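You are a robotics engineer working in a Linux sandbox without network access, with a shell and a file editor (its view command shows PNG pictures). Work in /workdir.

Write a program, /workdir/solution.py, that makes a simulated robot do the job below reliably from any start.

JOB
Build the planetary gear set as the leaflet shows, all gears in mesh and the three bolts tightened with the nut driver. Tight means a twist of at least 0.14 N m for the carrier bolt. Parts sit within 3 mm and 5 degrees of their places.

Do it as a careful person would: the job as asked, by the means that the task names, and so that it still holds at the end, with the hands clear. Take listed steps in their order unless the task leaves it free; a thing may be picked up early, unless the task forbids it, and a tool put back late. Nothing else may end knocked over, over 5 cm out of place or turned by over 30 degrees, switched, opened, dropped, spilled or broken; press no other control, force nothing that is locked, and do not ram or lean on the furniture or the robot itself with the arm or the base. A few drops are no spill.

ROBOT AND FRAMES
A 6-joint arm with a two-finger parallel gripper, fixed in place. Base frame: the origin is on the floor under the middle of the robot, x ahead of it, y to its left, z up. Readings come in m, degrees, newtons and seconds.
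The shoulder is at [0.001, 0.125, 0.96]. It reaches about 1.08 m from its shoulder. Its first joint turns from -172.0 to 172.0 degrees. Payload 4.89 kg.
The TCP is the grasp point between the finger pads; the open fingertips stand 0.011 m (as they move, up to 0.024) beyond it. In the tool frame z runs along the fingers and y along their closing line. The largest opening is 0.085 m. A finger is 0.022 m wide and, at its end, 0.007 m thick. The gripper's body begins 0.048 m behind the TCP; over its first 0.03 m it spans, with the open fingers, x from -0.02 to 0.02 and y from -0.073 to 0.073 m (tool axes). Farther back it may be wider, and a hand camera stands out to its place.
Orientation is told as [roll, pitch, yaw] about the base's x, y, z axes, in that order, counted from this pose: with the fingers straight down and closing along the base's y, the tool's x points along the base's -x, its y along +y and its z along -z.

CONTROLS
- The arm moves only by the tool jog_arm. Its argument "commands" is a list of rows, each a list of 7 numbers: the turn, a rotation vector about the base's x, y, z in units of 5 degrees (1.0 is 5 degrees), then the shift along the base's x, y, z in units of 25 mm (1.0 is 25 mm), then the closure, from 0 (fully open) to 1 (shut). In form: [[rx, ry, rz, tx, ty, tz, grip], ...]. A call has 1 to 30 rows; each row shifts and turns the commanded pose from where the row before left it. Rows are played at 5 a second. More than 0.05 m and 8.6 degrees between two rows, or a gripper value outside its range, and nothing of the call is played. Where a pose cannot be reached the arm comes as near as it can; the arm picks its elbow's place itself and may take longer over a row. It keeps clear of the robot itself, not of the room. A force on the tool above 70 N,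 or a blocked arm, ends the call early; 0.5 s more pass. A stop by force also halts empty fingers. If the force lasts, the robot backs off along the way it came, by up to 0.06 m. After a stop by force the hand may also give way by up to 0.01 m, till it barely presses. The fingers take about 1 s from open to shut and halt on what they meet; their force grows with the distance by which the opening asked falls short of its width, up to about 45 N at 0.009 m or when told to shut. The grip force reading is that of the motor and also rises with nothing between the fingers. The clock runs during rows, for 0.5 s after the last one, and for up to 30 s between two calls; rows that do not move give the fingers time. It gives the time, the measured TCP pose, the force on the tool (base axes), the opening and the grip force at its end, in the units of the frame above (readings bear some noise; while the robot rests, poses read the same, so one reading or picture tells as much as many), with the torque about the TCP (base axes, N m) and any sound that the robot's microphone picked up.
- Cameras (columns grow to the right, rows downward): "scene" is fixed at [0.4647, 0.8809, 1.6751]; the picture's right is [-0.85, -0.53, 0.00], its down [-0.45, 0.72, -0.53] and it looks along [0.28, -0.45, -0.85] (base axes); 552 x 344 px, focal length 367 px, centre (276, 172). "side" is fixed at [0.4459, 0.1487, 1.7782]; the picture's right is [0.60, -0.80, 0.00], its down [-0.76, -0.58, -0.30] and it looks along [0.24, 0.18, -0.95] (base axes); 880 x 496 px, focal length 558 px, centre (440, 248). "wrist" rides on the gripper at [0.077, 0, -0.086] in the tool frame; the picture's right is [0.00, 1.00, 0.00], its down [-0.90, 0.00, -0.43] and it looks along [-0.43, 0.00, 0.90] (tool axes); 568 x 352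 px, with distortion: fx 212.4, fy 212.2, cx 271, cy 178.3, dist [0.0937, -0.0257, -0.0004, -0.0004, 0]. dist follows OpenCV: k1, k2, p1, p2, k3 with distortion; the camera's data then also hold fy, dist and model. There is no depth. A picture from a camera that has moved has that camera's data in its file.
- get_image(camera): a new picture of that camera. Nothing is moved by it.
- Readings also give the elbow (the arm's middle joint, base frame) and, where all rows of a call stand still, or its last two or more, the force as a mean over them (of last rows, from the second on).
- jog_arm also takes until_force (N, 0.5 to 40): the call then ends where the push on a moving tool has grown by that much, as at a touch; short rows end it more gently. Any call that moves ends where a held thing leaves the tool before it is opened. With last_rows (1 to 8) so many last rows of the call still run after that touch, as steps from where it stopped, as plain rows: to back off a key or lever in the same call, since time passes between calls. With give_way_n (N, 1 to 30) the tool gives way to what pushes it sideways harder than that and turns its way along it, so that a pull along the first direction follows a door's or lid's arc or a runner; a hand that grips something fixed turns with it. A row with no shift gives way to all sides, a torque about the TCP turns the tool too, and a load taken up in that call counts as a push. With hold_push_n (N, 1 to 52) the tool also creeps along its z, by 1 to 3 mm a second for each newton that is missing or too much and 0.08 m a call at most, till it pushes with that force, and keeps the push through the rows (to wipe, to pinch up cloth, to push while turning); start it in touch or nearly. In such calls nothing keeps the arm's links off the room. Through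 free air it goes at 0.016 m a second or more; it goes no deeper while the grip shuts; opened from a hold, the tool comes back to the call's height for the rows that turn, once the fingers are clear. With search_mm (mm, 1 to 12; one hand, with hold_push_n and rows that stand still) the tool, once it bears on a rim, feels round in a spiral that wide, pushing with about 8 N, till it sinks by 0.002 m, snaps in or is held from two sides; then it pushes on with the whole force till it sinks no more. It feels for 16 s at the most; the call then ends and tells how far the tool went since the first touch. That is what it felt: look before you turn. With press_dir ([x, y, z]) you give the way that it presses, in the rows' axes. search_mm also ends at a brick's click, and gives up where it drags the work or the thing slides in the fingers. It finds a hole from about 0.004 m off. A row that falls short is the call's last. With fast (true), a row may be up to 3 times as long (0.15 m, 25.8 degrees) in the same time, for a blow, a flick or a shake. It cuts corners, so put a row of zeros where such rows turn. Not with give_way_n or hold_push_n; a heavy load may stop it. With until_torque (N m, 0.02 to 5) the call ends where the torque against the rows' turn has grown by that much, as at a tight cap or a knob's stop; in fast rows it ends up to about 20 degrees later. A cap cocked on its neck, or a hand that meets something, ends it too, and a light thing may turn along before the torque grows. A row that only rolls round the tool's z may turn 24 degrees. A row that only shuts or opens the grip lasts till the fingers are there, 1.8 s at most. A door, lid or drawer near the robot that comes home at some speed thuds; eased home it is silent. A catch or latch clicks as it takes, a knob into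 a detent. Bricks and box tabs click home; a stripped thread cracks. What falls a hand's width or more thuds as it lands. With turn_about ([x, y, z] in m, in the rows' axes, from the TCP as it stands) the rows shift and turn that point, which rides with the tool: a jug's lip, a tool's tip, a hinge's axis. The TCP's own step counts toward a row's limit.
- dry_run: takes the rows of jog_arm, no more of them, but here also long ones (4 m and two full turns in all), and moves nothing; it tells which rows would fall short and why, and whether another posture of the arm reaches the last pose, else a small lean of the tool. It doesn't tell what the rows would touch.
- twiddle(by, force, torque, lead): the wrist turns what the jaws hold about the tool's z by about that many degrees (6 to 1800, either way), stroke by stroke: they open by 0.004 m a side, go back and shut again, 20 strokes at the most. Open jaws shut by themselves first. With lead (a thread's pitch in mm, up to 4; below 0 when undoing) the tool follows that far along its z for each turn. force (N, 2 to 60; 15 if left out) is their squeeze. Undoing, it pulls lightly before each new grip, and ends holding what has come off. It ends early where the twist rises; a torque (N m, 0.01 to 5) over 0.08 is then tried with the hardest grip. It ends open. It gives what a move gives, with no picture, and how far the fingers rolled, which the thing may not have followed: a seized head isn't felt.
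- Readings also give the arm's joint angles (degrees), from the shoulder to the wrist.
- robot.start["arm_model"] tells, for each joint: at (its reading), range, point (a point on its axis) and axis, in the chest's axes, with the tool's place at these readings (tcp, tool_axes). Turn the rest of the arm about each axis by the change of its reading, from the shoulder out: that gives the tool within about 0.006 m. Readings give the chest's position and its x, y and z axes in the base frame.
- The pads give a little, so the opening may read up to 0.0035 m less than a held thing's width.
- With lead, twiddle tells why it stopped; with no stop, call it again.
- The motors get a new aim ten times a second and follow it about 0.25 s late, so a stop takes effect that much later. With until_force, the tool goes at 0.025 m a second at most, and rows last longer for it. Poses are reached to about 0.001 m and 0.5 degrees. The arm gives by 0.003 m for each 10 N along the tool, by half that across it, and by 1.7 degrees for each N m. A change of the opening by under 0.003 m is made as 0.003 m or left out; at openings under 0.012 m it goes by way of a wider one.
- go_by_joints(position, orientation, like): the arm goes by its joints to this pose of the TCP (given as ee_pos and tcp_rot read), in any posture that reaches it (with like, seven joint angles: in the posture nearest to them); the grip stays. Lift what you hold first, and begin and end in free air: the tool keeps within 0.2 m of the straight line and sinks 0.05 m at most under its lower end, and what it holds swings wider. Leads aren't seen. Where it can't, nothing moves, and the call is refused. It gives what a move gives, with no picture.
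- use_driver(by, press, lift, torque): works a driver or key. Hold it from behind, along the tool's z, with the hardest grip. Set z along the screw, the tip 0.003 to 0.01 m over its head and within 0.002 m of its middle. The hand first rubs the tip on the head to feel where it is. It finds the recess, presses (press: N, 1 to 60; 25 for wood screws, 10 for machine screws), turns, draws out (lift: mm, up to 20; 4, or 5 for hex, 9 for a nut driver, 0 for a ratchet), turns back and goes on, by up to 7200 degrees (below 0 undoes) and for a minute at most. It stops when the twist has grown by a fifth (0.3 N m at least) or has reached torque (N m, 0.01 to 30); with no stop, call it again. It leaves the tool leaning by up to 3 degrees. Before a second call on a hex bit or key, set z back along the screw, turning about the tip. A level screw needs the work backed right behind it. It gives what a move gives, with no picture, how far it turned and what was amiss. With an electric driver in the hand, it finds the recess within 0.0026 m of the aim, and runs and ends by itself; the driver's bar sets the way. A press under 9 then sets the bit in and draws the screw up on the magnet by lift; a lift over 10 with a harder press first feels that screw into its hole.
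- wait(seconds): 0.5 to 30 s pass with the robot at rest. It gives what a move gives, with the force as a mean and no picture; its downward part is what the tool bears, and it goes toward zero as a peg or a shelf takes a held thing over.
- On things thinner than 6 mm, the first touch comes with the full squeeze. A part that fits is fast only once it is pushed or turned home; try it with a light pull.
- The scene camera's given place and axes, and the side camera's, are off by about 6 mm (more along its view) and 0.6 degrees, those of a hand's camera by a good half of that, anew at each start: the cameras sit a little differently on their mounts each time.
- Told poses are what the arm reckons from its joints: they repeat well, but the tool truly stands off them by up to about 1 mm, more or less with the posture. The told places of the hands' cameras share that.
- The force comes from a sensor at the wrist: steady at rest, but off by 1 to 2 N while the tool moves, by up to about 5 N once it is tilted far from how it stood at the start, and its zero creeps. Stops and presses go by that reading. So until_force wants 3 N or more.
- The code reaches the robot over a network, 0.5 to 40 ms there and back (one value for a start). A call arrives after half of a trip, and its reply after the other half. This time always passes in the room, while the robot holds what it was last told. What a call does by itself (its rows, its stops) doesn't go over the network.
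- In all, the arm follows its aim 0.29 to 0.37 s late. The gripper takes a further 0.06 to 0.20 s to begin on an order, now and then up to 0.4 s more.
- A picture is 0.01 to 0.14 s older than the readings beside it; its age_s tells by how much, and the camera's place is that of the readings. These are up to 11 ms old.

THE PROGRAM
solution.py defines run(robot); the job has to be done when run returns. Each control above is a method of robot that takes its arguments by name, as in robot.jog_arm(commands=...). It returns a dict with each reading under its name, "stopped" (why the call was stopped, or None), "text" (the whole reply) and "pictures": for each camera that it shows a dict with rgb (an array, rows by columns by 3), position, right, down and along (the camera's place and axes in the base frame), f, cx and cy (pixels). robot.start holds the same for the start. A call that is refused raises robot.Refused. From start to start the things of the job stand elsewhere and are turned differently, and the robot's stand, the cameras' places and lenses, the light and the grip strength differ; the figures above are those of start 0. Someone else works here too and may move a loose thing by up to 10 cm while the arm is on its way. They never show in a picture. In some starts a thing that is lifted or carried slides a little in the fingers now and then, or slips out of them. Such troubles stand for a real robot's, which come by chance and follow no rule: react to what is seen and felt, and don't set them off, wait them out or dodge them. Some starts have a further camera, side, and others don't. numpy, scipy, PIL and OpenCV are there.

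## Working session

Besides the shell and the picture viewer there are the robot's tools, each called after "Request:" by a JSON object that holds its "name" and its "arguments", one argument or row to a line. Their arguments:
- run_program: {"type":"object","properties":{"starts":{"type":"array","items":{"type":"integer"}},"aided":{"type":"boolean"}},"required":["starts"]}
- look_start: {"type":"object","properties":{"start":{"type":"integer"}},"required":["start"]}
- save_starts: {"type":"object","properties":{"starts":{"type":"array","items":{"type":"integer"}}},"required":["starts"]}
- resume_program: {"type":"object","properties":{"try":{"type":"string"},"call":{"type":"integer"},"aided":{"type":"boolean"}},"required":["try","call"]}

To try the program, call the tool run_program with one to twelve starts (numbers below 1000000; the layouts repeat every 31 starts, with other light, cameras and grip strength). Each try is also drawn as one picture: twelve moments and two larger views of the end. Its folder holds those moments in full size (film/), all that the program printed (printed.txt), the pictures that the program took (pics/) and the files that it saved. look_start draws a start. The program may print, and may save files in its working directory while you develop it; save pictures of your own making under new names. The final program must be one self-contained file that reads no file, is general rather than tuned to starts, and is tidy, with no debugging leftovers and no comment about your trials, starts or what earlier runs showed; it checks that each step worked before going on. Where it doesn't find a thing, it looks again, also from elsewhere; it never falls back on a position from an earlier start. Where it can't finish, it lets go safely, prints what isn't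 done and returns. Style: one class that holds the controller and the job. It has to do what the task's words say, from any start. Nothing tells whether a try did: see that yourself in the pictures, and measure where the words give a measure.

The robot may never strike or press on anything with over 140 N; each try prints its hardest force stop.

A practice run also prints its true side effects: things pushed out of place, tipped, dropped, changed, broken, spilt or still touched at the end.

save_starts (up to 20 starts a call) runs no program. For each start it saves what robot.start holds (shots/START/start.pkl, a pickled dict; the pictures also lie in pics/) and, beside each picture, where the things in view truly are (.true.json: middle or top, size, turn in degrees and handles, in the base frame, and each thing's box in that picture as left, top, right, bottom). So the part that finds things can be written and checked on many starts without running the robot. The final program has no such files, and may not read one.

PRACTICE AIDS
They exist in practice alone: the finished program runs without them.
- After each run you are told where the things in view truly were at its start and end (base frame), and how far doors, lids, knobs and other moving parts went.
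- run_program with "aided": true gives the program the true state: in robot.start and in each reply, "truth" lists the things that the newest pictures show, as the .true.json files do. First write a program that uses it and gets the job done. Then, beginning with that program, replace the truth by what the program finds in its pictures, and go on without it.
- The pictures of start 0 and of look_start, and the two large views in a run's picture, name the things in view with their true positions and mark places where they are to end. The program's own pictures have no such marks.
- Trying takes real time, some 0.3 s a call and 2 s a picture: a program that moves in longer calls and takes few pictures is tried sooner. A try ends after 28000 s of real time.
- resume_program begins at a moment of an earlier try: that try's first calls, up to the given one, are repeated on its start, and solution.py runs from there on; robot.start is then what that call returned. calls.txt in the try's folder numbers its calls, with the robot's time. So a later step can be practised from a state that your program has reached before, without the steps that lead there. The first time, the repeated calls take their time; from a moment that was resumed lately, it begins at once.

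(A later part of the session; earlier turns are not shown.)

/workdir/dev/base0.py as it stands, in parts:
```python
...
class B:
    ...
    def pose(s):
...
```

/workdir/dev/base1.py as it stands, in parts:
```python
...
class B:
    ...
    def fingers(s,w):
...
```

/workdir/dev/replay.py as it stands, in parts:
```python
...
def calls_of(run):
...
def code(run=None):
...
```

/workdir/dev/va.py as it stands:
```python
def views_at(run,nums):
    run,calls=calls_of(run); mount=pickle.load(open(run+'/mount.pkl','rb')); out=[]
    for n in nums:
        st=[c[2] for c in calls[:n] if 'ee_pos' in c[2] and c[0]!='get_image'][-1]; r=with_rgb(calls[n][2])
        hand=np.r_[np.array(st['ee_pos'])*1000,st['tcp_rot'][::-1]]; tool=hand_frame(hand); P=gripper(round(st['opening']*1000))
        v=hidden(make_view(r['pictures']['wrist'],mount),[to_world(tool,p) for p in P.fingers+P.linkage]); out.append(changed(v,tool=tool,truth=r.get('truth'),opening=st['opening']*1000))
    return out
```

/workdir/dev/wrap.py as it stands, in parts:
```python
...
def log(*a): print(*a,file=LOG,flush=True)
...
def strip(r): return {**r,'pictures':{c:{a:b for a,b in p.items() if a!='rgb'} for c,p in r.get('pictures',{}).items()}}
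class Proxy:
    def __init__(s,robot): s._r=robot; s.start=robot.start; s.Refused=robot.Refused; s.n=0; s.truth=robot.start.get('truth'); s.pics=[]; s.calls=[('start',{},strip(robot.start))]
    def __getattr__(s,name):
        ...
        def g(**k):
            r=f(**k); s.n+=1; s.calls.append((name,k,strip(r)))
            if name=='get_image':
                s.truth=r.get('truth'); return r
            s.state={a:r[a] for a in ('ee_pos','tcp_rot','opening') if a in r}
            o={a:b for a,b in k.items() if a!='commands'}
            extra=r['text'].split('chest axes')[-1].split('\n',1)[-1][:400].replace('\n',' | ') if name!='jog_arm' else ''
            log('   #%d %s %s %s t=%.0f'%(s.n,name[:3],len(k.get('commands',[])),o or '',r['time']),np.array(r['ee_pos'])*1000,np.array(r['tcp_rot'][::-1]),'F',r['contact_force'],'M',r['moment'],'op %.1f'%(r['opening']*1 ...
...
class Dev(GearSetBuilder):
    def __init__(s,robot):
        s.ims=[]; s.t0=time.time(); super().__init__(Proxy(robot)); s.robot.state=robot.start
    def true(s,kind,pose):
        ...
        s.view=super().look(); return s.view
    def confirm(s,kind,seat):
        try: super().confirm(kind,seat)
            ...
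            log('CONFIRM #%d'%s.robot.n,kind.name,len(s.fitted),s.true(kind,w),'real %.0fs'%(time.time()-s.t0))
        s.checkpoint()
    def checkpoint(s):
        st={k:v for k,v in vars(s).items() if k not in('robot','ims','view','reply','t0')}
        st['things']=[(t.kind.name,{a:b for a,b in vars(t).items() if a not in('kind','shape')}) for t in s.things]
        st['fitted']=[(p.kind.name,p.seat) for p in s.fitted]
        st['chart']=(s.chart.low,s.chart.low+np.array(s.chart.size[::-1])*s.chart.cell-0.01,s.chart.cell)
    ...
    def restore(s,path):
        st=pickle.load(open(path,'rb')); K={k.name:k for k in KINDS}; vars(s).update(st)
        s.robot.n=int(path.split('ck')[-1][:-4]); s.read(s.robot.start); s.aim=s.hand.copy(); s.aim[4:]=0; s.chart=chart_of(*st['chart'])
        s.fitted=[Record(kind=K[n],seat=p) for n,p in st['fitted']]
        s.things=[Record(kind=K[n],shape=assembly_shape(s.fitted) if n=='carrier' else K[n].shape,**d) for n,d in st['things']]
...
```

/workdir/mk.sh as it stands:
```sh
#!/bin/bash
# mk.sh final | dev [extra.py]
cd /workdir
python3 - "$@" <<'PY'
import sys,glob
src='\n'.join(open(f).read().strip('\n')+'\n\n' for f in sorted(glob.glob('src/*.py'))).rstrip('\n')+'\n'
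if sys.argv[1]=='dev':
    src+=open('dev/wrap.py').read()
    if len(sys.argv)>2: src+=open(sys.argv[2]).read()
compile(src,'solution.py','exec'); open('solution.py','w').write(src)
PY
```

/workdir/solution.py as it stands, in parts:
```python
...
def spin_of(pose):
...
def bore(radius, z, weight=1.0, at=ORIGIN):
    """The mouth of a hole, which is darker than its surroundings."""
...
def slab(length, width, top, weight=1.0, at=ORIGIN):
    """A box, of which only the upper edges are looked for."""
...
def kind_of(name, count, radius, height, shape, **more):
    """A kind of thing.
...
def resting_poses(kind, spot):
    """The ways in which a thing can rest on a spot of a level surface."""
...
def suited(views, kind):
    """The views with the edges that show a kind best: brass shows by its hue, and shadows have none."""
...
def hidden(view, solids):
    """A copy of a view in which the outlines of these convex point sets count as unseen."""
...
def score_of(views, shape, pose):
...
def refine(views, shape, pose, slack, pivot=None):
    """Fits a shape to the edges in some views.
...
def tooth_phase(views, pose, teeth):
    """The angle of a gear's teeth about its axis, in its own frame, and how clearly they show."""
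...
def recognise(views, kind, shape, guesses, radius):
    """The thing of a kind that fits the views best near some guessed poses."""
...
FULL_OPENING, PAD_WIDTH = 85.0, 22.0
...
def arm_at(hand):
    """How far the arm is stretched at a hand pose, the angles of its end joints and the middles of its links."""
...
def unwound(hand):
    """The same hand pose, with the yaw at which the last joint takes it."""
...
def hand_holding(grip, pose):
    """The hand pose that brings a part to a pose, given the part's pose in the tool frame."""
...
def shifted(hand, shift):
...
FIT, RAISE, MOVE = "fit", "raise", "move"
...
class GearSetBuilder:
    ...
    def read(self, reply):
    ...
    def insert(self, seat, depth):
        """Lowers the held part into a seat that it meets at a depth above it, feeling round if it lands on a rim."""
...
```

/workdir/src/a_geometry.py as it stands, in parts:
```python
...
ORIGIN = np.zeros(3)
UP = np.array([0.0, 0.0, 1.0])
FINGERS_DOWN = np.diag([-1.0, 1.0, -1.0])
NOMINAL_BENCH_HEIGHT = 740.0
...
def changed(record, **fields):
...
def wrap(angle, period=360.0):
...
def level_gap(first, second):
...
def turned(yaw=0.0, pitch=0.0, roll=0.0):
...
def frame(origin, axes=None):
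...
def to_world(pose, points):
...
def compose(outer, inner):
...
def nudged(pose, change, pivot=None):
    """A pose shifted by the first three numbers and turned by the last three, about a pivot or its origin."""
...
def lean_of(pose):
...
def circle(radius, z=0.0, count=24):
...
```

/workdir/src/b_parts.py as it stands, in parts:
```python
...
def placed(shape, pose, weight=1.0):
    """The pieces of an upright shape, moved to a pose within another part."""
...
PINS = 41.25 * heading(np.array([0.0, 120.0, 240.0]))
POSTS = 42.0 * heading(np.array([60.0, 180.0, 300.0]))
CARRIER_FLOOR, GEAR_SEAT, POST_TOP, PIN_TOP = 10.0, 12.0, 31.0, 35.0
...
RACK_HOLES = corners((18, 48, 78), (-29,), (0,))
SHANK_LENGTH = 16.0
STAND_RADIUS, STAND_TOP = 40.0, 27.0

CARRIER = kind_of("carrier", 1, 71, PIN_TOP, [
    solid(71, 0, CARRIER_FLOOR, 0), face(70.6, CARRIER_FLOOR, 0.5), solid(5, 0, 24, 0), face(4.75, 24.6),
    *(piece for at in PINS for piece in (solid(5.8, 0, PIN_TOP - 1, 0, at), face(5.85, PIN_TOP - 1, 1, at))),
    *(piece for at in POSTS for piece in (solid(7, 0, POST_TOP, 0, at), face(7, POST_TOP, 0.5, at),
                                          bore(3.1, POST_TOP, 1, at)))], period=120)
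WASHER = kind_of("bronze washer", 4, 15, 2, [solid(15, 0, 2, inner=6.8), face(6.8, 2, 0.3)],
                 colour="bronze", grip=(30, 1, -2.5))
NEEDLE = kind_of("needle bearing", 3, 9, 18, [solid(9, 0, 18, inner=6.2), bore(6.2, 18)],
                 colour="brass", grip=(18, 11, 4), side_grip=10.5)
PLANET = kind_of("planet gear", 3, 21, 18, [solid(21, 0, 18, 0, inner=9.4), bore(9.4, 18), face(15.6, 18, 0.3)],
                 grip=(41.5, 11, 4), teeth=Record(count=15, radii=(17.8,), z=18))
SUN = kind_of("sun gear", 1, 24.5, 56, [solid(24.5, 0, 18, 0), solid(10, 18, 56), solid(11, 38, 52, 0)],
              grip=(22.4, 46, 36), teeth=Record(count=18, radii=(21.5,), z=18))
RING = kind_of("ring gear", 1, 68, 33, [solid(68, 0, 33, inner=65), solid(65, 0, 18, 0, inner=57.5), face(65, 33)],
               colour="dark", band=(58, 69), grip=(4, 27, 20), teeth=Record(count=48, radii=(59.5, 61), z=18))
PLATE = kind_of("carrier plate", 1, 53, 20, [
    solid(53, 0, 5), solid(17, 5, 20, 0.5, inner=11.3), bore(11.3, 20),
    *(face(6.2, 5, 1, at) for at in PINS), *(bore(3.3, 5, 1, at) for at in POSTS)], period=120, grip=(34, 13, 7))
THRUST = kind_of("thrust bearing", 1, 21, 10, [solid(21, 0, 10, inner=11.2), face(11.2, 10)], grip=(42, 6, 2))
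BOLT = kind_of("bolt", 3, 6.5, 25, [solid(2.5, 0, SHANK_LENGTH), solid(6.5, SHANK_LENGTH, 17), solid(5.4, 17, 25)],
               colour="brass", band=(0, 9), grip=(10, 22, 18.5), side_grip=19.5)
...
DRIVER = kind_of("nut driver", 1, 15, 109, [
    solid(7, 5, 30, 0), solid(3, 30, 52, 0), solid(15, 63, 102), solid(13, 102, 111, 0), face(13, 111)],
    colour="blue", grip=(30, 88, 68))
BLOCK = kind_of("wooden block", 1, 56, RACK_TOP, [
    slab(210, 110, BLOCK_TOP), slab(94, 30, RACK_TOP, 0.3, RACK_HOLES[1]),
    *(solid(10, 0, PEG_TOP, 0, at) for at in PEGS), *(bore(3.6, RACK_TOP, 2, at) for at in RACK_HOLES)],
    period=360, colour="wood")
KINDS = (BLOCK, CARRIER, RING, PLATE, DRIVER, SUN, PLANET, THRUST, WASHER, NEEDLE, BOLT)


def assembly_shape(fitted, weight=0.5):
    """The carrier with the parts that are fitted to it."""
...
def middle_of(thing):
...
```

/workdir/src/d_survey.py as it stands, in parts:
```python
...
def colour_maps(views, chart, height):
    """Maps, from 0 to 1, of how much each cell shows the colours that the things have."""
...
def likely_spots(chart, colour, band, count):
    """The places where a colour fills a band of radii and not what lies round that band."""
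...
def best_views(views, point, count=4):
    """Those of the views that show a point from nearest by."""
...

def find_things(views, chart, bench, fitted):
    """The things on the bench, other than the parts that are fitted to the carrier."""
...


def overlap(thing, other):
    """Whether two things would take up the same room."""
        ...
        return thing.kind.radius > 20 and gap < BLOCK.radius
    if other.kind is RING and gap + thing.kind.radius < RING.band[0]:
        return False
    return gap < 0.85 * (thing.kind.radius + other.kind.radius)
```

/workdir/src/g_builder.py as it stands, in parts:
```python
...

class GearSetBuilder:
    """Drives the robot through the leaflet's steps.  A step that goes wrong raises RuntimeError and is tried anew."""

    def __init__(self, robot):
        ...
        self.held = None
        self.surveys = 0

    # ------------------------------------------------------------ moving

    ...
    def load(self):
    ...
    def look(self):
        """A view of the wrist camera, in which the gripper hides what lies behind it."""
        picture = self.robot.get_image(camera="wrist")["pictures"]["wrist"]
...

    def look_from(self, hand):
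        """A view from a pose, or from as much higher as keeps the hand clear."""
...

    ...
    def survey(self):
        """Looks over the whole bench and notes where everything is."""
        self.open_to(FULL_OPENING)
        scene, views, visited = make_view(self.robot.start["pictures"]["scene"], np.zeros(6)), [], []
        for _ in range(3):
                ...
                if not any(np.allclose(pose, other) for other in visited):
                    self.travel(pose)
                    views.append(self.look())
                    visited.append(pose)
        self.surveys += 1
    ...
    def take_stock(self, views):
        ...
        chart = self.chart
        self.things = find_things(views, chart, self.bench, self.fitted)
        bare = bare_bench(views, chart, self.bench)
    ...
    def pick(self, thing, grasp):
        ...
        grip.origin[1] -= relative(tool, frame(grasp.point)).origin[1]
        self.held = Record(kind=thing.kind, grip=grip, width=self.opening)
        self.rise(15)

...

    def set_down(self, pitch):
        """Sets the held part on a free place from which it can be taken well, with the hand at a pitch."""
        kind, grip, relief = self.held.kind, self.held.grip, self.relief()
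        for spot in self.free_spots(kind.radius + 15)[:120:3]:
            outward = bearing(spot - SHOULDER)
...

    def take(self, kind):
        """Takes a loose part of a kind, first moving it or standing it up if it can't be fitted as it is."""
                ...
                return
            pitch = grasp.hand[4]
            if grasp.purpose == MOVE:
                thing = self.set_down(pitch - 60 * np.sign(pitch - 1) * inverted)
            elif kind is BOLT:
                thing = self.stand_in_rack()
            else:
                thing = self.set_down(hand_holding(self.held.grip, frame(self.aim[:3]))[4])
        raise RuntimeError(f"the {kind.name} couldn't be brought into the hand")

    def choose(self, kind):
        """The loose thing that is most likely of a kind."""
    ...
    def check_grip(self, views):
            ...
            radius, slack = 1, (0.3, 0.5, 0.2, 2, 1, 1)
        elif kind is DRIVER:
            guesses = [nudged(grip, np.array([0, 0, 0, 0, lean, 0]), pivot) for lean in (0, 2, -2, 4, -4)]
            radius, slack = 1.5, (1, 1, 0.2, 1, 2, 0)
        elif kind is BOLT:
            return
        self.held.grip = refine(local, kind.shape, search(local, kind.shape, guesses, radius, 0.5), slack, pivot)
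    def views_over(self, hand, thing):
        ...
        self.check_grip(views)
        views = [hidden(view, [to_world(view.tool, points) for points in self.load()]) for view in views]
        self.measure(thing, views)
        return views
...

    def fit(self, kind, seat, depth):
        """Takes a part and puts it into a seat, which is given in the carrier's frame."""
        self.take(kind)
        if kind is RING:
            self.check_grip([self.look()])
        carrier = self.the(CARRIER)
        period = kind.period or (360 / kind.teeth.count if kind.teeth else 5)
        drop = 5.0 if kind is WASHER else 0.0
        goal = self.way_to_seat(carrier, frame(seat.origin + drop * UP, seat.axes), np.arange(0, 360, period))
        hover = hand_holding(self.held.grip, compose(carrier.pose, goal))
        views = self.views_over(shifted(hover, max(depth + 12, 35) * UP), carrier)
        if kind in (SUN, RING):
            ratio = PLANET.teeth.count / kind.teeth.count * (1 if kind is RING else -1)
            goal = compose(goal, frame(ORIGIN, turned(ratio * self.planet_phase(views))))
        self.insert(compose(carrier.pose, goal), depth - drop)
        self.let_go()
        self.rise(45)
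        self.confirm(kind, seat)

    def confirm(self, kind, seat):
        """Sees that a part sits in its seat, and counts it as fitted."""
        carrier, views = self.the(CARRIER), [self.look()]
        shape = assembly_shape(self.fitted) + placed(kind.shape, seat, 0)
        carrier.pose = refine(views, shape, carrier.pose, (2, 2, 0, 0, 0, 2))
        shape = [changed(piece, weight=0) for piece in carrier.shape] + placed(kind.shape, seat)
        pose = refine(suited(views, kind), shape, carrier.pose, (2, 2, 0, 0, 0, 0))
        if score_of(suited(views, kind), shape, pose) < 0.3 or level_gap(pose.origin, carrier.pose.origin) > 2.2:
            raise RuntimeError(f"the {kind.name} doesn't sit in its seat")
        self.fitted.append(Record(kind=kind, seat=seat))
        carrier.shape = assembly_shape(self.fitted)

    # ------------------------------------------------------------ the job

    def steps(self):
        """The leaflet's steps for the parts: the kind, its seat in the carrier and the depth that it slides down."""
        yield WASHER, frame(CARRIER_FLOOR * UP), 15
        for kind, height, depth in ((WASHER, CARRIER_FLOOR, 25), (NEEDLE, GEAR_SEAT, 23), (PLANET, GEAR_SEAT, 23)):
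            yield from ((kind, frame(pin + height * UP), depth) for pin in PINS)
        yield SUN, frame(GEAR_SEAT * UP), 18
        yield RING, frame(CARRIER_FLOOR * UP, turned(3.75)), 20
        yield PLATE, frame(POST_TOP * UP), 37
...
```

```bash
cd /workdir
python3 - <<'EOF'
import sys; sys.path.insert(0,'/workdir/dev')
from replay import *
run,calls=calls_of('022')
print(set(k for c in calls for k in c[2].keys()))
print([ (i,c[2]['text'][:300]) for i,c in enumerate(calls) if 'crack' in c[2]['text'] or 'sound' in c[2]['text']][:3])
print(calls[3][2]['text'][-500:]); print(calls[3][2]['stopped'])
run,calls=calls_of('018')
print([(i+383,c[2]['pictures']['wrist']['file'].split('/')[-1]) for i,c in enumerate(calls) if c[2]['pictures'] and 'wrist' in c[2]['pictures']])
EOF
cut -c1-220 runs/017_start3/log.txt | tail -32; cat runs/017_start3/solution.py | tail -25
```

```text
{'time', 'chest axes', 'stopped in row 7', 'stopped', 'chest position', 'arm_model', 'grasp_force', 'contact_force', 'stopped in row 9', "joints allow a turn about the tool's z of", 'tcp_rot', 'pictures', 'moment', 'elbow', 'mean force', 'opening', 'truth', 'text', 'joint angles', 'stopped in row 10', 'taken', 'ee_pos'}
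[]
e_pos: [0.763, 0.2999, 0.8632]
tcp_rot: [0.1, 0.1, 41.3]
contact_force: [-0.2, 0.3, -1.3]
moment: [-0.04, -0.04, 0.0]
opening: 0.0296
grasp_force: 37.0
joint angles: [13.0, 44.0, 0.0, 70.2, 114.0, 89.9, -28.4]
elbow: [0.3459, 0.073, 1.266]
joints allow a turn about the tool's z of: [200.0, -140.0]
chest position: [0.0001, -0.0, 0.9599]
chest axes: [[1.0, 0.0, 0.0], [0.0, 1.0, 0.0], [0.0, 0.0, 1.0]]
stopped in row 10: the torque grew by the amount asked; the commanded pose is now the measured one
stopped in row 10: the torque grew by the amount asked; the commanded pose is now the measured one
[(383, '433_wrist.png'), (386, '437_wrist.png'), (389, '440_wrist.png'), (391, '442_wrist.png'), (398, '449_wrist.png'), (400, '451_wrist.png'), (402, '453_wrist.png'), (404, '455_wrist.png'), (407, '458_wrist.png'), (409, '461_wrist.png'), (411, '463_wrist.png')]
contact_force: [-0.4, 0.2, -0.6]
mean force: [-0.61, 0.28, -0.54]
moment: [-0.01, -0.08, -0.02]
opening: 0.0156
grasp_force: 0.1
joint angles: [12.7, 47.8, 0.0, 72.1, 119.3, 89.1, 75.5]
elbow: [0.3661, 0.0758, 1.2452]
chest position: [0.0001, -0.0, 0.9599]
chest axes: [[1.0, 0.0, 0.0], [0.0, 1.0, 0.0], [0.0, 0.0, 1.0]]
fingers rolled: 720.0
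strokes: 5
tip z 23.300538652524665
[{'name': 'carrier bolt', 'centre': [0.763, 0.3, 0.775], 'size': [0.013, 0.013, 0.025], 'yaw': 117.0, 'tilt': 0, 'foot_top_z': [0.762, 0.787]}]
   #388 twi 0 {'by': 720, 'lead': 0.8} t=767 [762.8 299.8 804.1] [-34.7   2.    0. ] F [-0.4, 0.7, -0.4] M [-0.09, -0.07, -0.01] op 16.4 0.0 it turns too hard, or the strokes slip, at about 0.16 N m   fingers rolled: 680
time: 767.1
ee_pos: [0.7628, 0.2998, 0.8041]
tcp_rot: [0.0, 2.0, -34.7]
contact_force: [-0.4, 0.7, -0.4]
mean force: [-0.38, 0.54, -0.33]
moment: [-0.09, -0.07, -0.01]
opening: 0.0164
grasp_force: 0.0
joint angles: [12.5, 48.2, 0.0, 71.6, 118.5, 88.6, 47.2]
elbow: [0.3678, 0.076, 1.243]
chest position: [0.0001, -0.0, 0.9599]
chest axes: [[1.0, 0.0, 0.0], [0.0, 1.0, 0.0], [0.0, 0.0, 1.0]]
fingers rolled: 680.0
strokes: 7
stopped: it turns too hard, or the strokes slip, at about 0.16 N m
tip z 21.00053865252471
[{'name': 'carrier bolt', 'centre': [0.763, 0.3, 0.773], 'size': [0.013, 0.013, 0.025], 'yaw': 127.0, 'tilt': 0, 'foot_top_z': [0.76, 0.785]}]
END real 613s cpu 5s
        pickle.dump(s.robot.calls,open('calls.pkl','wb')); pickle.dump(s.mount,open('mount.pkl','wb'))
def run(robot):
    d=Dev(robot)
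    try: main(d)
    except Exception:
        log(traceback.format_exc()); print(traceback.format_exc()[-300:])
    finally:
        log('END real %.0fs cpu %.0fs'%(time.time()-d.t0,time.process_time())); d.finish_log()
def main(d): d.build()

def main(d):
    d.restore('/workdir/runs/014_start3/ck330.pkl')
    d.take(BOLT)
    carrier=d.the(CARRIER)
    goal=d.way_to_seat(carrier,frame(POSTS[0]+32*UP),np.arange(0,360,10))
    d.views_over(shifted(hand_holding(d.held.grip,compose(carrier.pose,goal)),35*UP),carrier)
    seat=compose(carrier.pose,goal)
    d.insert(seat,4)
    h=hand_holding(d.held.grip,seat)[2]
    log('tip z',d.lower(h-12,4)-12+32)
    d.look(); d.checkpoint()
    d.held=None
    for i in range(3):
        r=d.robot.twiddle(by=720,lead=0.8); d.read(r); log(r['text']); log('tip z',d.hand[2]-h+32); d.look()
        log([t for t in d.robot.truth if 'bolt' in t['name'] and t['tilt']<40])
```

```bash
cd /workdir && cut -c1-220 runs/017_start3/log.txt | grep -A22 '#37[0-9] ' | head -40 | cut -c1-200; python3 - <<'EOF'
import cv2,numpy as np
ims=[cv2.imread('/workdir/runs/018_start3/pics/%d_wrist.png'%n) for n in (442,449,451,455)]
cv2.imwrite('/workdir/pics/drv.png',cv2.resize(np.vstack([np.hstack(ims[:2]),np.hstack(ims[2:])]),None,fx=1.35,fy=1.35,interpolation=cv2.INTER_CUBIC))
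EOF
```

```text
MEASURE #370 bolt 0.53 [561.42 463.02 765.25] moved [-0.05  0.52  0.  ] lean 0.0 spin 40.4 TRUE d=[ 0.42  0.02 -0.75] tilt 0 
PICK #370 bolt fit cost 0.0 [561.42 463.02 795.28  40.38   0.     0.  ] 22
   #371 jog 1  t=582 [561.3 462.8 840.4] [40.4  0.2 -0.1] F [0.2, 0.7, -0.8] M [-0.11, 0.0, -0.01] op 21.6 0.0    
   #372 jog 2  t=583 [561.3 462.8 840.4] [40.4  0.2 -0.1] F [0.0, 0.8, -0.7] M [-0.12, -0.02, -0.01] op 21.6 0.0    
   #373 jog 16 {'until_force': 5.0} t=587 [561.7 462.9 796.1] [40.4  0.2 -0.1] F [-0.1, 0.5, -0.4] M [-0.05, -0.03, 0.01] op 21.6 0.0    
   #374 jog 1  t=588 [561.7 462.9 796.1] [40.4  0.2 -0.1] F [-0.3, 0.4, -0.5] M [-0.05, -0.05, 0.01] op 10.0 36.5    
   #375 jog 3  t=589 [561.9 463.  810.8] [40.4  0.2 -0.1] F [0.2, 0.3, -1.1] M [-0.02, 0.01, -0.02] op 10.0 36.8    
   #376 jog 18  t=594 [789.2 246.3 860.3] [-62.6   0.1   0.1] F [-0.4, 0.8, -0.9] M [-0.11, -0.07, -0.03] op 10.0 36.5    
   #378 jog 6  t=596 [762.1 300.1 850.2] [-62.6   0.2  -0.4] F [-0.1, 0.7, -0.6] M [-0.08, -0.03, -0.01] op 10.0 36.6    
GRIP #379 bolt [-0.01  0.04 43.35] change [0. 0. 0.] [0. 0. 0.] score 0.45 TRUE d=[-0.14  0.13 -0.65] tilt 0 
MEASURE #379 carrier 0.73 [782.15 261.92 757.25] moved [ 0.49 -0.45  0.  ] lean 0.0 spin 57.2 TRUE d=[ 0.15 -0.08  0.25] tilt 0 dyaw 0.2
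   #380 jog 2  t=598 [762.9 299.2 822.2] [-62.6   0.3  -0.1] F [-0.1, 0.4, -0.6] M [-0.05, -0.02, -0.01] op 10.0 37.0    
   #381 jog 3 {'until_force': 8} t=599 [763.2 299.  813.9] [-62.6   0.3  -0.1] F [-0.7, 0.6, -0.4] M [-0.08, -0.11, -0.01] op 10.0 37.1    
   #382 jog 4 {'until_force': 4} t=600 [762.7 299.5 809.2] [-62.7   0.3  -0.1] F [0.0, 0.4, 0.3] M [-0.03, -0.02, -0.02] op 10.0 36.5 stopped in row 4: FORCE   
tip z 26.100538652524733
CK 383
   #384 twi 0 {'by': 720, 'lead': 0.8} t=650 [762.8 299.4 807.8] [-62.8   0.8   0. ] F [-0.1, 0.2, -0.6] M [-0.03, -0.03, -0.03] op 15.6 0.0    fingers rolled: 720.0 | strokes: 5
time: 649.9
ee_pos: [0.7628, 0.2994, 0.8078]
tcp_rot: [0.0, 0.8, -62.8]
contact_force: [-0.1, 0.2, -0.6]
mean force: [-0.02, 0.34, -0.61]
moment: [-0.03, -0.03, -0.03]
opening: 0.0156
grasp_force: 0.0
joint angles: [12.7, 47.5, 0.0, 72.7, 120.0, 89.2, 75.5]
elbow: [0.3639, 0.0761, 1.2468]
chest position: [0.0001, -0.0, 0.9599]
chest axes: [[1.0, 0.0, 0.0], [0.0, 1.0, 0.0], [0.0, 0.0, 1.0]]
fingers rolled: 720.0
strokes: 5
tip z 24.700538652524642
[{'name': 'carrier bolt', 'centre': [0.763, 0.3, 0.777], 'size': [0.013, 0.013, 0.025], 'yaw': 117.0, 'tilt': 0, 'foot_top_z': [0.764, 0.789]}]
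```

View /workdir/pics/drv.png

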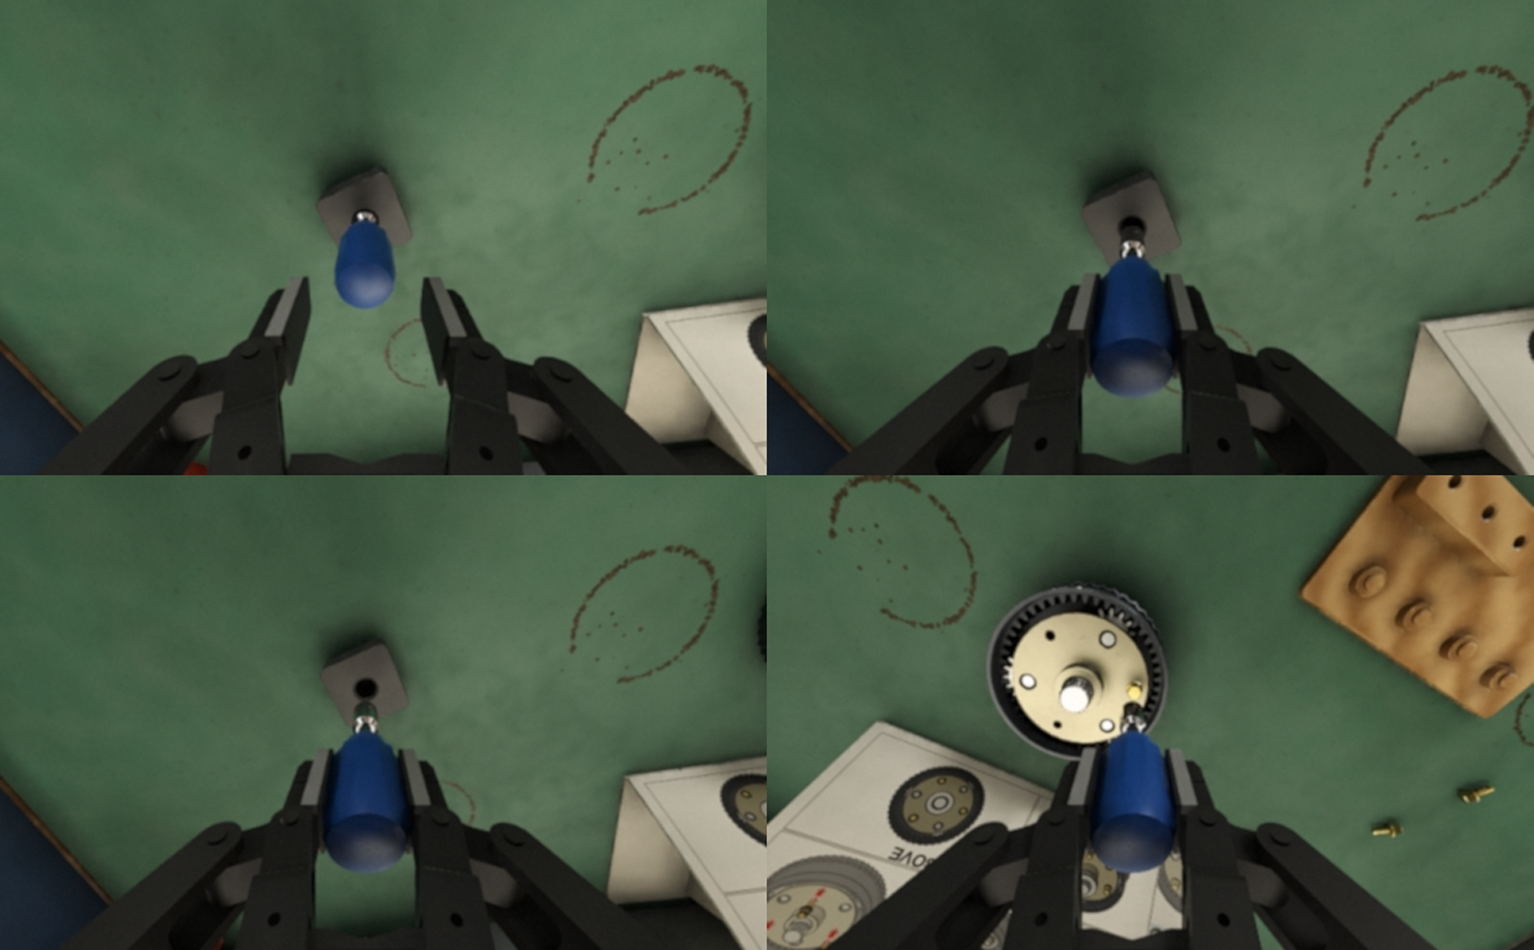

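```bash
cd /workdir && cat > /tmp/t1.py <<'EOF'
import sys; sys.path.insert(0,'/workdir/dev')
from replay import *
G=code(); globals().update(G); exec(open('/workdir/dev/va.py').read())
vs=views_at('018',[398-383,400-383])
sp=np.array([772.2,-103.2,739.8])
for r in (7,7.5,8,8.5,9):
  for L,top in ((54,27),(56,27)):
    k=kind_of('s',1,36,top,[slab(L,L,top),bore(r,top,2)],period=90)
    t=recognise(vs[1:],k,k.shape,resting_poses(k,sp),4); print(r,L,top,t.pose.origin,'%.1f %.2f'%(spin_of(t.pose),t.score), '%.2f'%score_of(vs[1:],k.shape[1:],t.pose))
EOF
python3 /tmp/t1.py; cat dev/tsurvey.py; ls runs | head -40 | tr '\n' ' '; for r in runs/01[01]*; do echo $r $(tail -1 $r/log.txt) $(stat -c %y $r/solution.py $r/log.txt | cut -c12-19); done
```

```text
7 54 27 [ 772.07 -104.43  740.89] 11.2 0.69 0.92
7 56 27 [ 773.04 -104.63  739.65] 11.9 0.68 0.90
7.5 54 27 [ 771.9  -104.06  740.75] 11.3 0.73 0.96
7.5 56 27 [ 772.67 -104.58  739.48] 11.7 0.70 0.95
8 54 27 [ 772.04 -103.67  740.54] 11.5 0.75 0.97
8 56 27 [ 772.73 -103.95  739.3 ] 10.8 0.72 0.97
8.5 54 27 [ 772.52 -103.34  740.61] 11.7 0.76 0.97
8.5 56 27 [ 772.94 -103.16  739.78] 12.0 0.73 0.97
9 54 27 [ 773.15 -103.44  740.37] 10.3 0.71 0.90
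9 56 27 [ 773.28 -103.51  739.76] 11.9 0.71 0.91
import sys,time; sys.path[:0]=['/workdir/dev','/workdir']
from off import *
load_src('abcd'); globals().update(G)
np.set_printoptions(precision=1,suppress=True,linewidth=170)
TN={'planet carrier':'carrier','bronze thrust washer':'bronze washer','carrier bolt':'bolt'}
ims=[]
for s in map(int,sys.argv[1:]):
    L=pickle.load(open(f'/workdir/runs/008_start{s}/log.pkl','rb')); mount=pickle.load(open(f'/workdir/runs/008_start{s}/mount.pkl','rb'))
    vs=[view_of(p,st,mount) for n,p,st,_ in L if n=='survey']
    T={(t['name'],tuple(t['centre'])):t for x in L for t in x[3] if x[0]!='carrier'}.values()
    t0=time.time()
    big=chart_of((-1200,-1200),(1260,1200),10); bare=bare_bench(vs,big,740); P=big.points[bare]
    chart=chart_of(P.min(0)-30,P.max(0)+30,2.5)
    things=find_things(vs,chart,740,{k.name:k.count for k in KINDS})
    out=[]
    for t in things:
        c=[(np.linalg.norm(np.array(u['centre'])*1000-middle_of(t)),u['tilt']) for u in T if TN.get(u['name'],u['name'])==t.kind.name]
        d=min(c)[0] if c else -1
        out.append('%s %.2f%s%s'%(t.kind.name[:6],t.score,'' if d<3 else ' d%.0f'%d,'' if lean_of(t.pose)<5 else ' L%.0f'%lean_of(t.pose)))
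        if t.kind in (NEEDLE,BOLT): ims.append(overlay(best_views(vs,middle_of(t))[0],t.kind.shape,t.pose,150,label='%d %s'%(s,out[-1])))
    print(s,'%.1fs'%(time.time()-t0),len(things),'; '.join(out))
sheet(ims,12)
003_start0 004_start0 005_start0 006_start18 008_start1 008_start10 008_start12 008_start14 008_start19 008_start21 008_start28 008_start31 008_start4 008_start6 009_start0 010_start3 011_start3 012_start3 013_start3 014_start3 015_start3 016_start3 017_start3 018_start3 019_start3 020_start3 021_start3 022_start3 runs/010_start3 END real 56s cpu 14s 03:36:48 03:37:46
runs/011_start3 END real 56s cpu 14s 03:41:56 03:42:53
```

```bash
cd /workdir && cp -r src /tmp/src_before && python3 - <<'EOF'
import re
def sub(f,a,b,n=1):
    s=open(f).read(); assert s.count(a)>=1,(f,a); open(f,'w').write(s.replace(a,b) if n==0 else s.replace(a,b,n))
f='src/a_geometry.py'
sub(f,'FINGERS_DOWN = np.diag','YAW = np.array([0.0, 0.0, 0.0, 1.0, 0.0, 0.0])\nFINGERS_DOWN = np.diag')
f='src/b_parts.py'
sub(f,'''SHANK_LENGTH = 16.0
STAND_RADIUS, STAND_TOP = 40.0, 27.0
''','''SHANK_LENGTH, THREAD_LENGTH, THREAD_PITCH, TIGHT_TIP = 16.0, 6.0, 1.0, 20.0
SOCKET_SEAT, SOCKET_DEPTH = 32.0, 8.0
''')
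sub(f,'''BLOCK = kind_of("wooden block"''','''STAND = kind_of("driver's stand", 1, 34, 27, [slab(55, 55, 27), bore(8.5, 27, 2)], period=90)
BLOCK = kind_of("wooden block"''')
sub(f,'KINDS = (BLOCK, CARRIER, RING, PLATE, DRIVER, SUN, PLANET, THRUST, WASHER, NEEDLE, BOLT)\n','')
sub(f,'period=360, colour="wood")\n\n\n\n','period=360, colour="wood")\n\n\n') if 'period=360, colour="wood")\n\n\n\n' in open(f).read() else None
f='src/d_survey.py'
s=open(f).read()
a=s.index('def find_things'); b=s.index('def overlap')
s=s[:a]+'''def candidates_at(views, kind, spot, fitted):
    """What a thing of a kind would be like at a spot: one candidate, or none if no view shows the spot."""
    views = best_views(views, spot + kind.height / 2 * UP)
    shape, guesses = kind.shape, resting_poses(kind, spot)
    if kind is CARRIER and fitted:
        shape = assembly_shape(fitted)
        guesses = [frame(spot, turned(fitted[-1].carrier_spin + turn)) for turn in range(-60, 60, 6)]
    return [recognise(views, kind, shape, guesses, 8)] if views else []


def find_things(views, chart, bench, fitted, held):
    """The things on the bench, other than the parts that are fitted to the carrier or held."""
    def missing(kind):
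        return kind.count - sum(part.kind is kind for part in (*things, *fitted, *held))

    maps = colour_maps(views, chart, bench)
    maps["brass"] = np.maximum(maps["brass"], 0.6 * maps["steel"])
    things = find_block(views, chart, maps["wood"], bench)
    for group in ((CARRIER, RING, PLATE), (DRIVER,), (STAND,), (SUN, PLANET, THRUST), (WASHER,), (NEEDLE, BOLT)):
        count, candidates = sum(map(missing, group)), []
        for kind in filter(missing, group):
            spots = [thing.pose.origin.copy() for thing in things if kind is STAND and thing.kind is DRIVER]
            for spot in spots or likely_spots(chart, maps[kind.colour], kind.band, count + 4):
                spot[2] = floor_at(spot, bench, things)
                candidates += candidates_at(views, kind, spot, fitted)
        for thing in sorted(candidates, key=lambda thing: -thing.score):
            spare = thing.kind.colour == "brass"
            if thing.score > 0.2 and missing(thing.kind) + spare > 0 and not any(overlap(thing, other) for other in things):
                things.append(thing)
                gaps = level_gap(chart.points, middle_of(thing))
                for colour in maps.values():
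                    colour[(gaps < thing.kind.radius + 5) & (gaps > thing.kind.band[0] - 8)] = 0
    return things


'''+s[b:]
s=s.replace('''    if other.kind is RING and gap + thing.kind.radius < RING.band[0]:
''','''    if thing.kind is STAND and other.kind is DRIVER or other.kind is RING and gap + thing.kind.radius < RING.band[0]:
''')
open(f,'w').write(s)

f='src/g_builder.py'
sub(f,'''class GearSetBuilder:''','''FINAL_TWIST = 0.24
DRIVER_PUSH, GIVE_PER_NEWTON = 12.0, 0.45


class GearSetBuilder:''')
sub(f,'''        """A view of the wrist camera, in which the gripper hides what lies behind it."""''','''        """A view of the wrist camera, in which the gripper hides what lies behind it."""''')
sub(f,'''    def look_from(self, hand):''','''    def past_load(self, view):
        """A view in which the held part hides what lies behind it."""
        return hidden(view, [to_world(view.tool, points) for points in self.load()])

    def look_from(self, hand):''')
sub(f,'''        self.open_to(FULL_OPENING)
        scene,''','''        if not self.held:
            self.open_to(FULL_OPENING)
        scene,''')
sub(f,'''                    self.travel(pose)
                    views.append(self.look())
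''','''                    self.travel(pose)
                    views.append(self.past_load(self.look()))
''')
sub(f,'find_things(views, chart, self.bench, self.fitted)','find_things(views, chart, self.bench, self.fitted, [self.held] if self.held else [])')
sub(f,'''        views = [hidden(view, [to_world(view.tool, points) for points in self.load()]) for view in views]
''','''        views = [self.past_load(view) for view in views]
''')
sub(f,'''        self.held = Record(kind=thing.kind, grip=grip, width=self.opening)
''','''        pitch = grasp.hand[4]
        if grasp.purpose != MOVE:
            pitch = hand_holding(grip, frame(self.aim[:3]))[4]
        elif lean_of(thing.pose) > 135:
            pitch -= 60 * np.sign(pitch - 1)
        self.held = Record(kind=thing.kind, grip=grip, width=self.opening, purpose=grasp.purpose, release_pitch=pitch)
''')
sub(f,'''    def set_down(self, pitch):
        """Sets the held part on a free place from which it can be taken well, with the hand at a pitch."""
        kind, grip, relief = self.held.kind, self.held.grip, self.relief()
''','''    def set_down(self):
        """Sets the held part on a free place from which it can be taken well."""
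        kind, grip, pitch, relief = self.held.kind, self.held.grip, self.held.release_pitch, self.relief()
''')
s=open(f).read()
a=s.index('    def take(self, kind):'); b=s.index('    def choose(self, kind):')
s=s[:a]+'''    def stand_driver(self):
        """Puts the held driver into its stand, turned as it was."""
        stand = self.the(STAND)
        self.views_over(shifted(hand_holding(self.held.grip, frame(stand.pose.origin)), 55 * UP), stand)
        self.insert(frame(stand.pose.origin), 22)
        self.let_go(12)
        self.things.append(Record(kind=DRIVER, shape=DRIVER.shape, pose=frame(stand.pose.origin), score=1, checked=True))
        self.rise(60)
        self.measure(self.things[-1], [self.look()])
        return self.things[-1]

    def put_down(self):
        """Frees the hand of what it holds, and gives that thing."""
        if self.held.kind is DRIVER:
            return self.stand_driver()
        if self.held.kind is BOLT and self.held.purpose != MOVE:
            return self.stand_in_rack()
        return self.set_down()

    def take(self, kind):
        """Takes a loose part of a kind, first moving it or standing it up if it can't be fitted as it is."""
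        thing = None
        for _ in range(8):
            if thing is None or thing.kind is not kind:
                thing = self.choose(kind)
            grasp = self.approach(thing)
            if thing.kind is kind:
                self.pick(thing, grasp)
                if grasp.purpose == FIT:
                    return
                thing = self.put_down()
        raise RuntimeError(f"the {kind.name} couldn't be brought into the hand")

'''+s[b:]
s=s.replace('''        elif kind is DRIVER:
            guesses = [nudged(grip, np.array([0, 0, 0, 0, lean, 0]), pivot) for lean in (0, 2, -2, 4, -4)]
            radius, slack = 1.5, (1, 1, 0.2, 1, 2, 0)
        elif kind is BOLT:
''','''        elif kind in (BOLT, DRIVER):
''')
a=s.index('    def fit(self, kind, seat, depth):')
s=s[:a]+'''    def fit(self, kind, seat, depth):
        """Takes a part and puts it into a seat, which is given in the carrier's frame."""
        self.take(kind)
        if kind is RING:
            self.check_grip([self.look()])
        carrier = self.the(CARRIER)
        period = kind.period or (360 / kind.teeth.count if kind.teeth else 5)
        drop = 5.0 if kind is WASHER else 0.0
        goal = self.way_to_seat(carrier, frame(seat.origin + drop * UP, seat.axes), np.arange(0, 360, period))
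        hover = hand_holding(self.held.grip, compose(carrier.pose, goal))
        views = self.views_over(shifted(hover, max(depth + 12, 35) * UP), carrier)
        if kind in (SUN, RING):
            ratio = PLANET.teeth.count / kind.teeth.count * (1 if kind is RING else -1)
            goal = compose(goal, frame(ORIGIN, turned(ratio * self.planet_phase(views))))
        self.insert(compose(carrier.pose, goal), depth - drop)
        if kind is BOLT:
            self.start_thread()
        else:
            self.let_go()
        self.rise(45)
        self.confirm(kind, seat)

    def start_thread(self):
        """Gives the held bolt its first turn with the fingers, which end open."""
        self.held = None
        self.read(self.robot.twiddle(by=360, lead=THREAD_PITCH))
        self.aim, self.closure = self.hand.copy(), 1 - self.opening / FULL_OPENING

    def sits(self, kind, seat, view):
        """Whether a view shows a part of a kind in a seat."""
        carrier = self.the(CARRIER)
        shape = assembly_shape(self.fitted) + placed(kind.shape, seat, 0)
        carrier.pose = refine([view], shape, carrier.pose, (2, 2, 0, 0, 0, 2))
        shape = [changed(piece, weight=0) for piece in carrier.shape] + placed(kind.shape, seat)
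        pose = refine(suited([view], kind), shape, carrier.pose, (2, 2, 0, 0, 0, 0))
        return score_of(suited([view], kind), shape, pose) > 0.3 and level_gap(pose.origin, carrier.pose.origin) < 2.2

    def confirm(self, kind, seat):
        """Sees that a part sits in its seat, from other sides too if need be, and counts it as fitted."""
        carrier = self.the(CARRIER)
        others = [unwound(shifted(self.aim + turn * YAW, 10 * UP)) for turn in (90, -90)]
        views = itertools.chain([self.look()], map(self.look_from, filter(reachable, others)))
        if not any(self.sits(kind, seat, view) for view in views):
            raise RuntimeError(f"the {kind.name} doesn't sit in its seat")
        self.fitted.append(Record(kind=kind, seat=seat, carrier_spin=spin_of(carrier.pose)))
        carrier.shape = assembly_shape(self.fitted)

    # ------------------------------------------------------------ tightening

    def tighten(self, post):
        """Runs a started bolt down with the nut driver, stroke by stroke, and draws it tight."""
        if not self.held:
            self.take(DRIVER)
        carrier, seat = self.the(CARRIER), frame(post + SOCKET_SEAT * UP)
        goal = compose(carrier.pose, self.way_to_seat(carrier, seat, np.arange(0, 360, 30)))
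        self.views_over(shifted(hand_holding(self.held.grip, goal), 45 * UP), carrier)
        home = to_world(carrier.pose, seat.origin) + self.held.grip.origin[2] * UP
        self.move(np.array([*(home + 28 * UP), self.aim[3], 0, 0]))
        slide = max(self.lower(home[2] + SOCKET_DEPTH, 4) - THREAD_LENGTH, 0)
        self.held.grip.origin[2] += slide
        home += slide * UP
        shifts = itertools.cycle(np.vstack([circle(1.3, count=6), ORIGIN, circle(2.6, count=8), ORIGIN]))
        shift, lowest = ORIGIN, np.inf
        for _ in range(26):
            if self.stroke(home + shift):
                self.rise(25)
                bolt = next(part for part in self.fitted if part.kind is BOLT and level_gap(part.seat.origin, post) < 1)
                bolt.seat = frame(post + TIGHT_TIP * UP)
                carrier.shape = assembly_shape(self.fitted)
                return
            if self.hand[2] > home[2] + SOCKET_DEPTH - 3:
                shift = shift if self.hand[2] < lowest - 0.3 else next(shifts)
                lowest = min(lowest, self.hand[2])
        self.rise(25)
        raise RuntimeError("a bolt doesn't come tight")

    def stroke(self, home):
        """Lifts the driver, winds the wrist back and turns the bolt; tells whether that has made it tight.

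        home is the place of the hand when the socket sits on the tight bolt.
        """
        height = min(self.hand[2] + SOCKET_DEPTH + 3, home[2] + SOCKET_DEPTH + THREAD_LENGTH + 3)
        self.move(np.array([*home[:2], height, self.aim[3], 0, 0]))
        wound = arm_at(self.aim).swing + 162
        self.follow([self.aim + turn * YAW for turn in np.linspace(0, wound - self.aim[3], 17)[1:]])
        rest = self.reply["moment"][2]
        if self.play([self.aim - turn * YAW for turn in range(15, 301, 15)], hold_push_n=DRIVER_PUSH, until_torque=0.1):
            self.aim[2] = self.hand[2] - GIVE_PER_NEWTON * DRIVER_PUSH
            return False
        if self.lower(home[2] - 2, 6) > 5.5:
            return False
        for _ in range(int(min(170 - arm_at(self.aim).twist, 36) / 3)):
            self.play([self.aim - 3 * YAW] * 3)
            if self.reply["moment"][2] - rest > FINAL_TWIST:
                self.move(self.aim + 3 * YAW)
                return True
        return False

    # ------------------------------------------------------------ the job

    def steps(self):
        """The leaflet's steps, each with what it achieves."""
        def fitting(kind, places, height, depth, spin=0.0):
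            for number, place in enumerate(places, 1):
                seat = frame(place + height * UP, turned(spin))
                yield f"{kind.name} {number} of {kind.count} fitted", functools.partial(self.fit, kind, seat, depth)

        yield "parts found", lambda: self.calibrate(self.survey())
        yield from fitting(WASHER, [ORIGIN, *PINS], CARRIER_FLOOR, 25)
        yield from fitting(NEEDLE, PINS, GEAR_SEAT, 23)
        yield from fitting(PLANET, PINS, GEAR_SEAT, 23)
        yield from fitting(SUN, [ORIGIN], GEAR_SEAT, 18)
        yield from fitting(RING, [ORIGIN], CARRIER_FLOOR, 20, 3.75)
        yield from fitting(PLATE, [ORIGIN], POST_TOP, 37)
        yield from fitting(BOLT, POSTS, TIGHT_TIP + THREAD_LENGTH, 10)
        for number, post in enumerate(POSTS, 1):
            yield f"bolt {number} of {BOLT.count} tightened", functools.partial(self.tighten, post)
        yield "nut driver put back", lambda: self.held and self.stand_driver()
        yield from fitting(THRUST, [ORIGIN], POST_TOP + PLATE.height, 17)

    def recover(self):
        """Draws the hand back, looks over the bench anew and puts down a part that is still in the fingers."""
        self.aim = self.hand.copy()
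        self.rise(40)
        self.survey()
        if self.held and self.held.kind is not DRIVER:
            self.put_down()

    def attempt(self, step):
        """Does a step, trying anew after a trouble; gives the last trouble if it can't be done."""
        trouble = None
        for _ in range(5):
            try:
                if trouble:
                    self.recover()
                step()
                return None
            except (RuntimeError, ValueError, self.robot.Refused) as error:
                trouble = error
        return trouble

    def withdraw(self):
        """Lets go safely of whatever is held and takes the hand clear."""
        if self.held and self.attempt(lambda: self.held and self.put_down()) and self.held:
            self.lower(self.landing(self.aim)[2] - 2, 4)
            self.let_go(12)
        self.play(self.line(self.aim, np.array([*self.aim[:2], max(self.aim[2], self.bench + 170), *self.aim[3:]]), 15))

    def build(self):
        steps = list(self.steps())[self.done:]
        while steps:
            trouble = self.attempt(steps[0][1])
            if trouble:
                print(f"Stopped because {trouble}. Not done: {'; '.join(name for name, _ in steps)}.")
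                break
            steps.pop(0)
            self.done += 1
        else:
            print("The gear set is built and its bolts are tight.")
        self.withdraw()


def run(robot):
    GearSetBuilder(robot).build()
'''
s=s.replace("        self.surveys = 0\n","        self.surveys = 0\n        self.done = 0\n")
open(f,'w').write(s)

f='dev/wrap.py'
sub(f,'''    def confirm(s,kind,seat):''','''    def sits(s,kind,seat,view):
        r=super().sits(kind,seat,view); c=s.the(CARRIER); w=compose(c.pose,seat)
        shape=[changed(piece, weight=0) for piece in c.shape] + placed(kind.shape, seat); pose=refine(suited([view], kind), shape, c.pose, (2, 2, 0, 0, 0, 0))
        log('SITS #%d'%s.robot.n,kind.name,r,'%.2f gap %.1f'%(score_of(suited([view],kind),shape,pose),level_gap(pose.origin,c.pose.origin)),'clarity %.3f'%tooth_phase([view],w,kind.teeth)[1] if kind.teeth else ''); return r
    def attempt(s,step):
        def wrapped(f):
            def g():
                try: return f()
                except Exception as e:
                    log('TROUBLE #%d'%s.robot.n,repr(e),'in',[x.name for x in traceback.extract_tb(e.__traceback__)][1:])
                    if not isinstance(e,RuntimeError): log(traceback.format_exc())
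                    s.robot.get_image(camera='scene'); s.look(); s.troubles+=1
                    log('TRUTH',[(t['name'][-9:],[round(1000*x) for x in t['centre']],t['tilt']) for t in s.robot.truth or []])
                    if s.troubles>MAXT: raise SystemError('too many troubles')
                    raise
            return g
        s.recover=wrapped(lambda: GearSetBuilder.recover(s))
        r=super().attempt(wrapped(step))
        if not r: s.done+=1; s.checkpoint(); s.done-=1
        return r
    def stroke(s,home):
        r=super().stroke(home); log('STROKE #%d'%s.robot.n,r,'level %.1f'%(s.hand[2]-home[2]),home,'real %.0fs'%(time.time()-s.t0)); return r
    def confirm(s,kind,seat):''')
sub(f,'''        s.checkpoint()
    def checkpoint''','''    def checkpoint''')
sub(f,"s.ims=[]; s.t0=time.time();","s.ims=[]; s.troubles=0; s.t0=time.time();")
sub(f,"'view','reply','t0')","'view','reply','t0','recover','troubles')")
sub(f,"st['fitted']=[(p.kind.name,p.seat) for p in s.fitted]","st['fitted']=[(p.kind.name,p.seat,p.carrier_spin) for p in s.fitted]")
sub(f,"s.fitted=[Record(kind=K[n],seat=p) for n,p in st['fitted']]","s.fitted=[Record(kind=K[n],seat=p,carrier_spin=c) for n,p,c in st['fitted']]")
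sub(f,"K={k.name:k for k in KINDS}","K={k.name:k for k in (BLOCK,CARRIER,RING,PLATE,DRIVER,STAND,SUN,PLANET,THRUST,WASHER,NEEDLE,BOLT)}")
sub(f,"TN={'planet carrier':'carrier',","MAXT=7\nTN={'blue nut driver':'nut driver','tool block':\"driver's stand\",'planet carrier':'carrier',")
sub(f,'''            if name=='get_image':
                s.truth=r.get('truth'); return r''','''            if name=='get_image':
                s.truth=r.get('truth'); return r
            odd={a:b for a,b in r.items() if a not in KNOWN and not a.startswith('stopped')}
            if odd: log('ODD #%d'%s.n,odd)''')
sub(f,"class Proxy:","KNOWN={'time','chest axes','chest position','grasp_force','contact_force',\"joints allow a turn about the tool's z of\",'tcp_rot','pictures','moment','elbow','mean force','opening','truth','text','joint angles','ee_pos','fingers rolled','strokes'}\nclass Proxy:")
sub(f,"if name!='jog_arm' else ''","if name not in('jog_arm','wait') else ''")
EOF
tail -c 900 src/b_parts.py | head -5; grep -n "KINDS\|STAND_" src/*.py; ./mk.sh dev; python3 -m pyflakes solution.py 2>&1 | head; grep -n -B3 -A6 'colour="wood"' src/b_parts.py
```

```text
wood")


def assembly_shape(fitted, weight=0.5):
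    """The carrier with the parts that are fitted to it."""
python3.13: No module named pyflakes
96-BLOCK = kind_of("wooden block", 1, 56, RACK_TOP, [
97-    slab(210, 110, BLOCK_TOP), slab(94, 30, RACK_TOP, 0.3, RACK_HOLES[1]),
98-    *(solid(10, 0, PEG_TOP, 0, at) for at in PEGS), *(bore(3.6, RACK_TOP, 2, at) for at in RACK_HOLES)],
99:    period=360, colour="wood")
100-
101-
102-def assembly_shape(fitted, weight=0.5):
103-    """The carrier with the parts that are fitted to it."""
104-    return CARRIER.shape + [piece for part in fitted for piece in placed(part.kind.shape, part.seat, weight)]
105-
```

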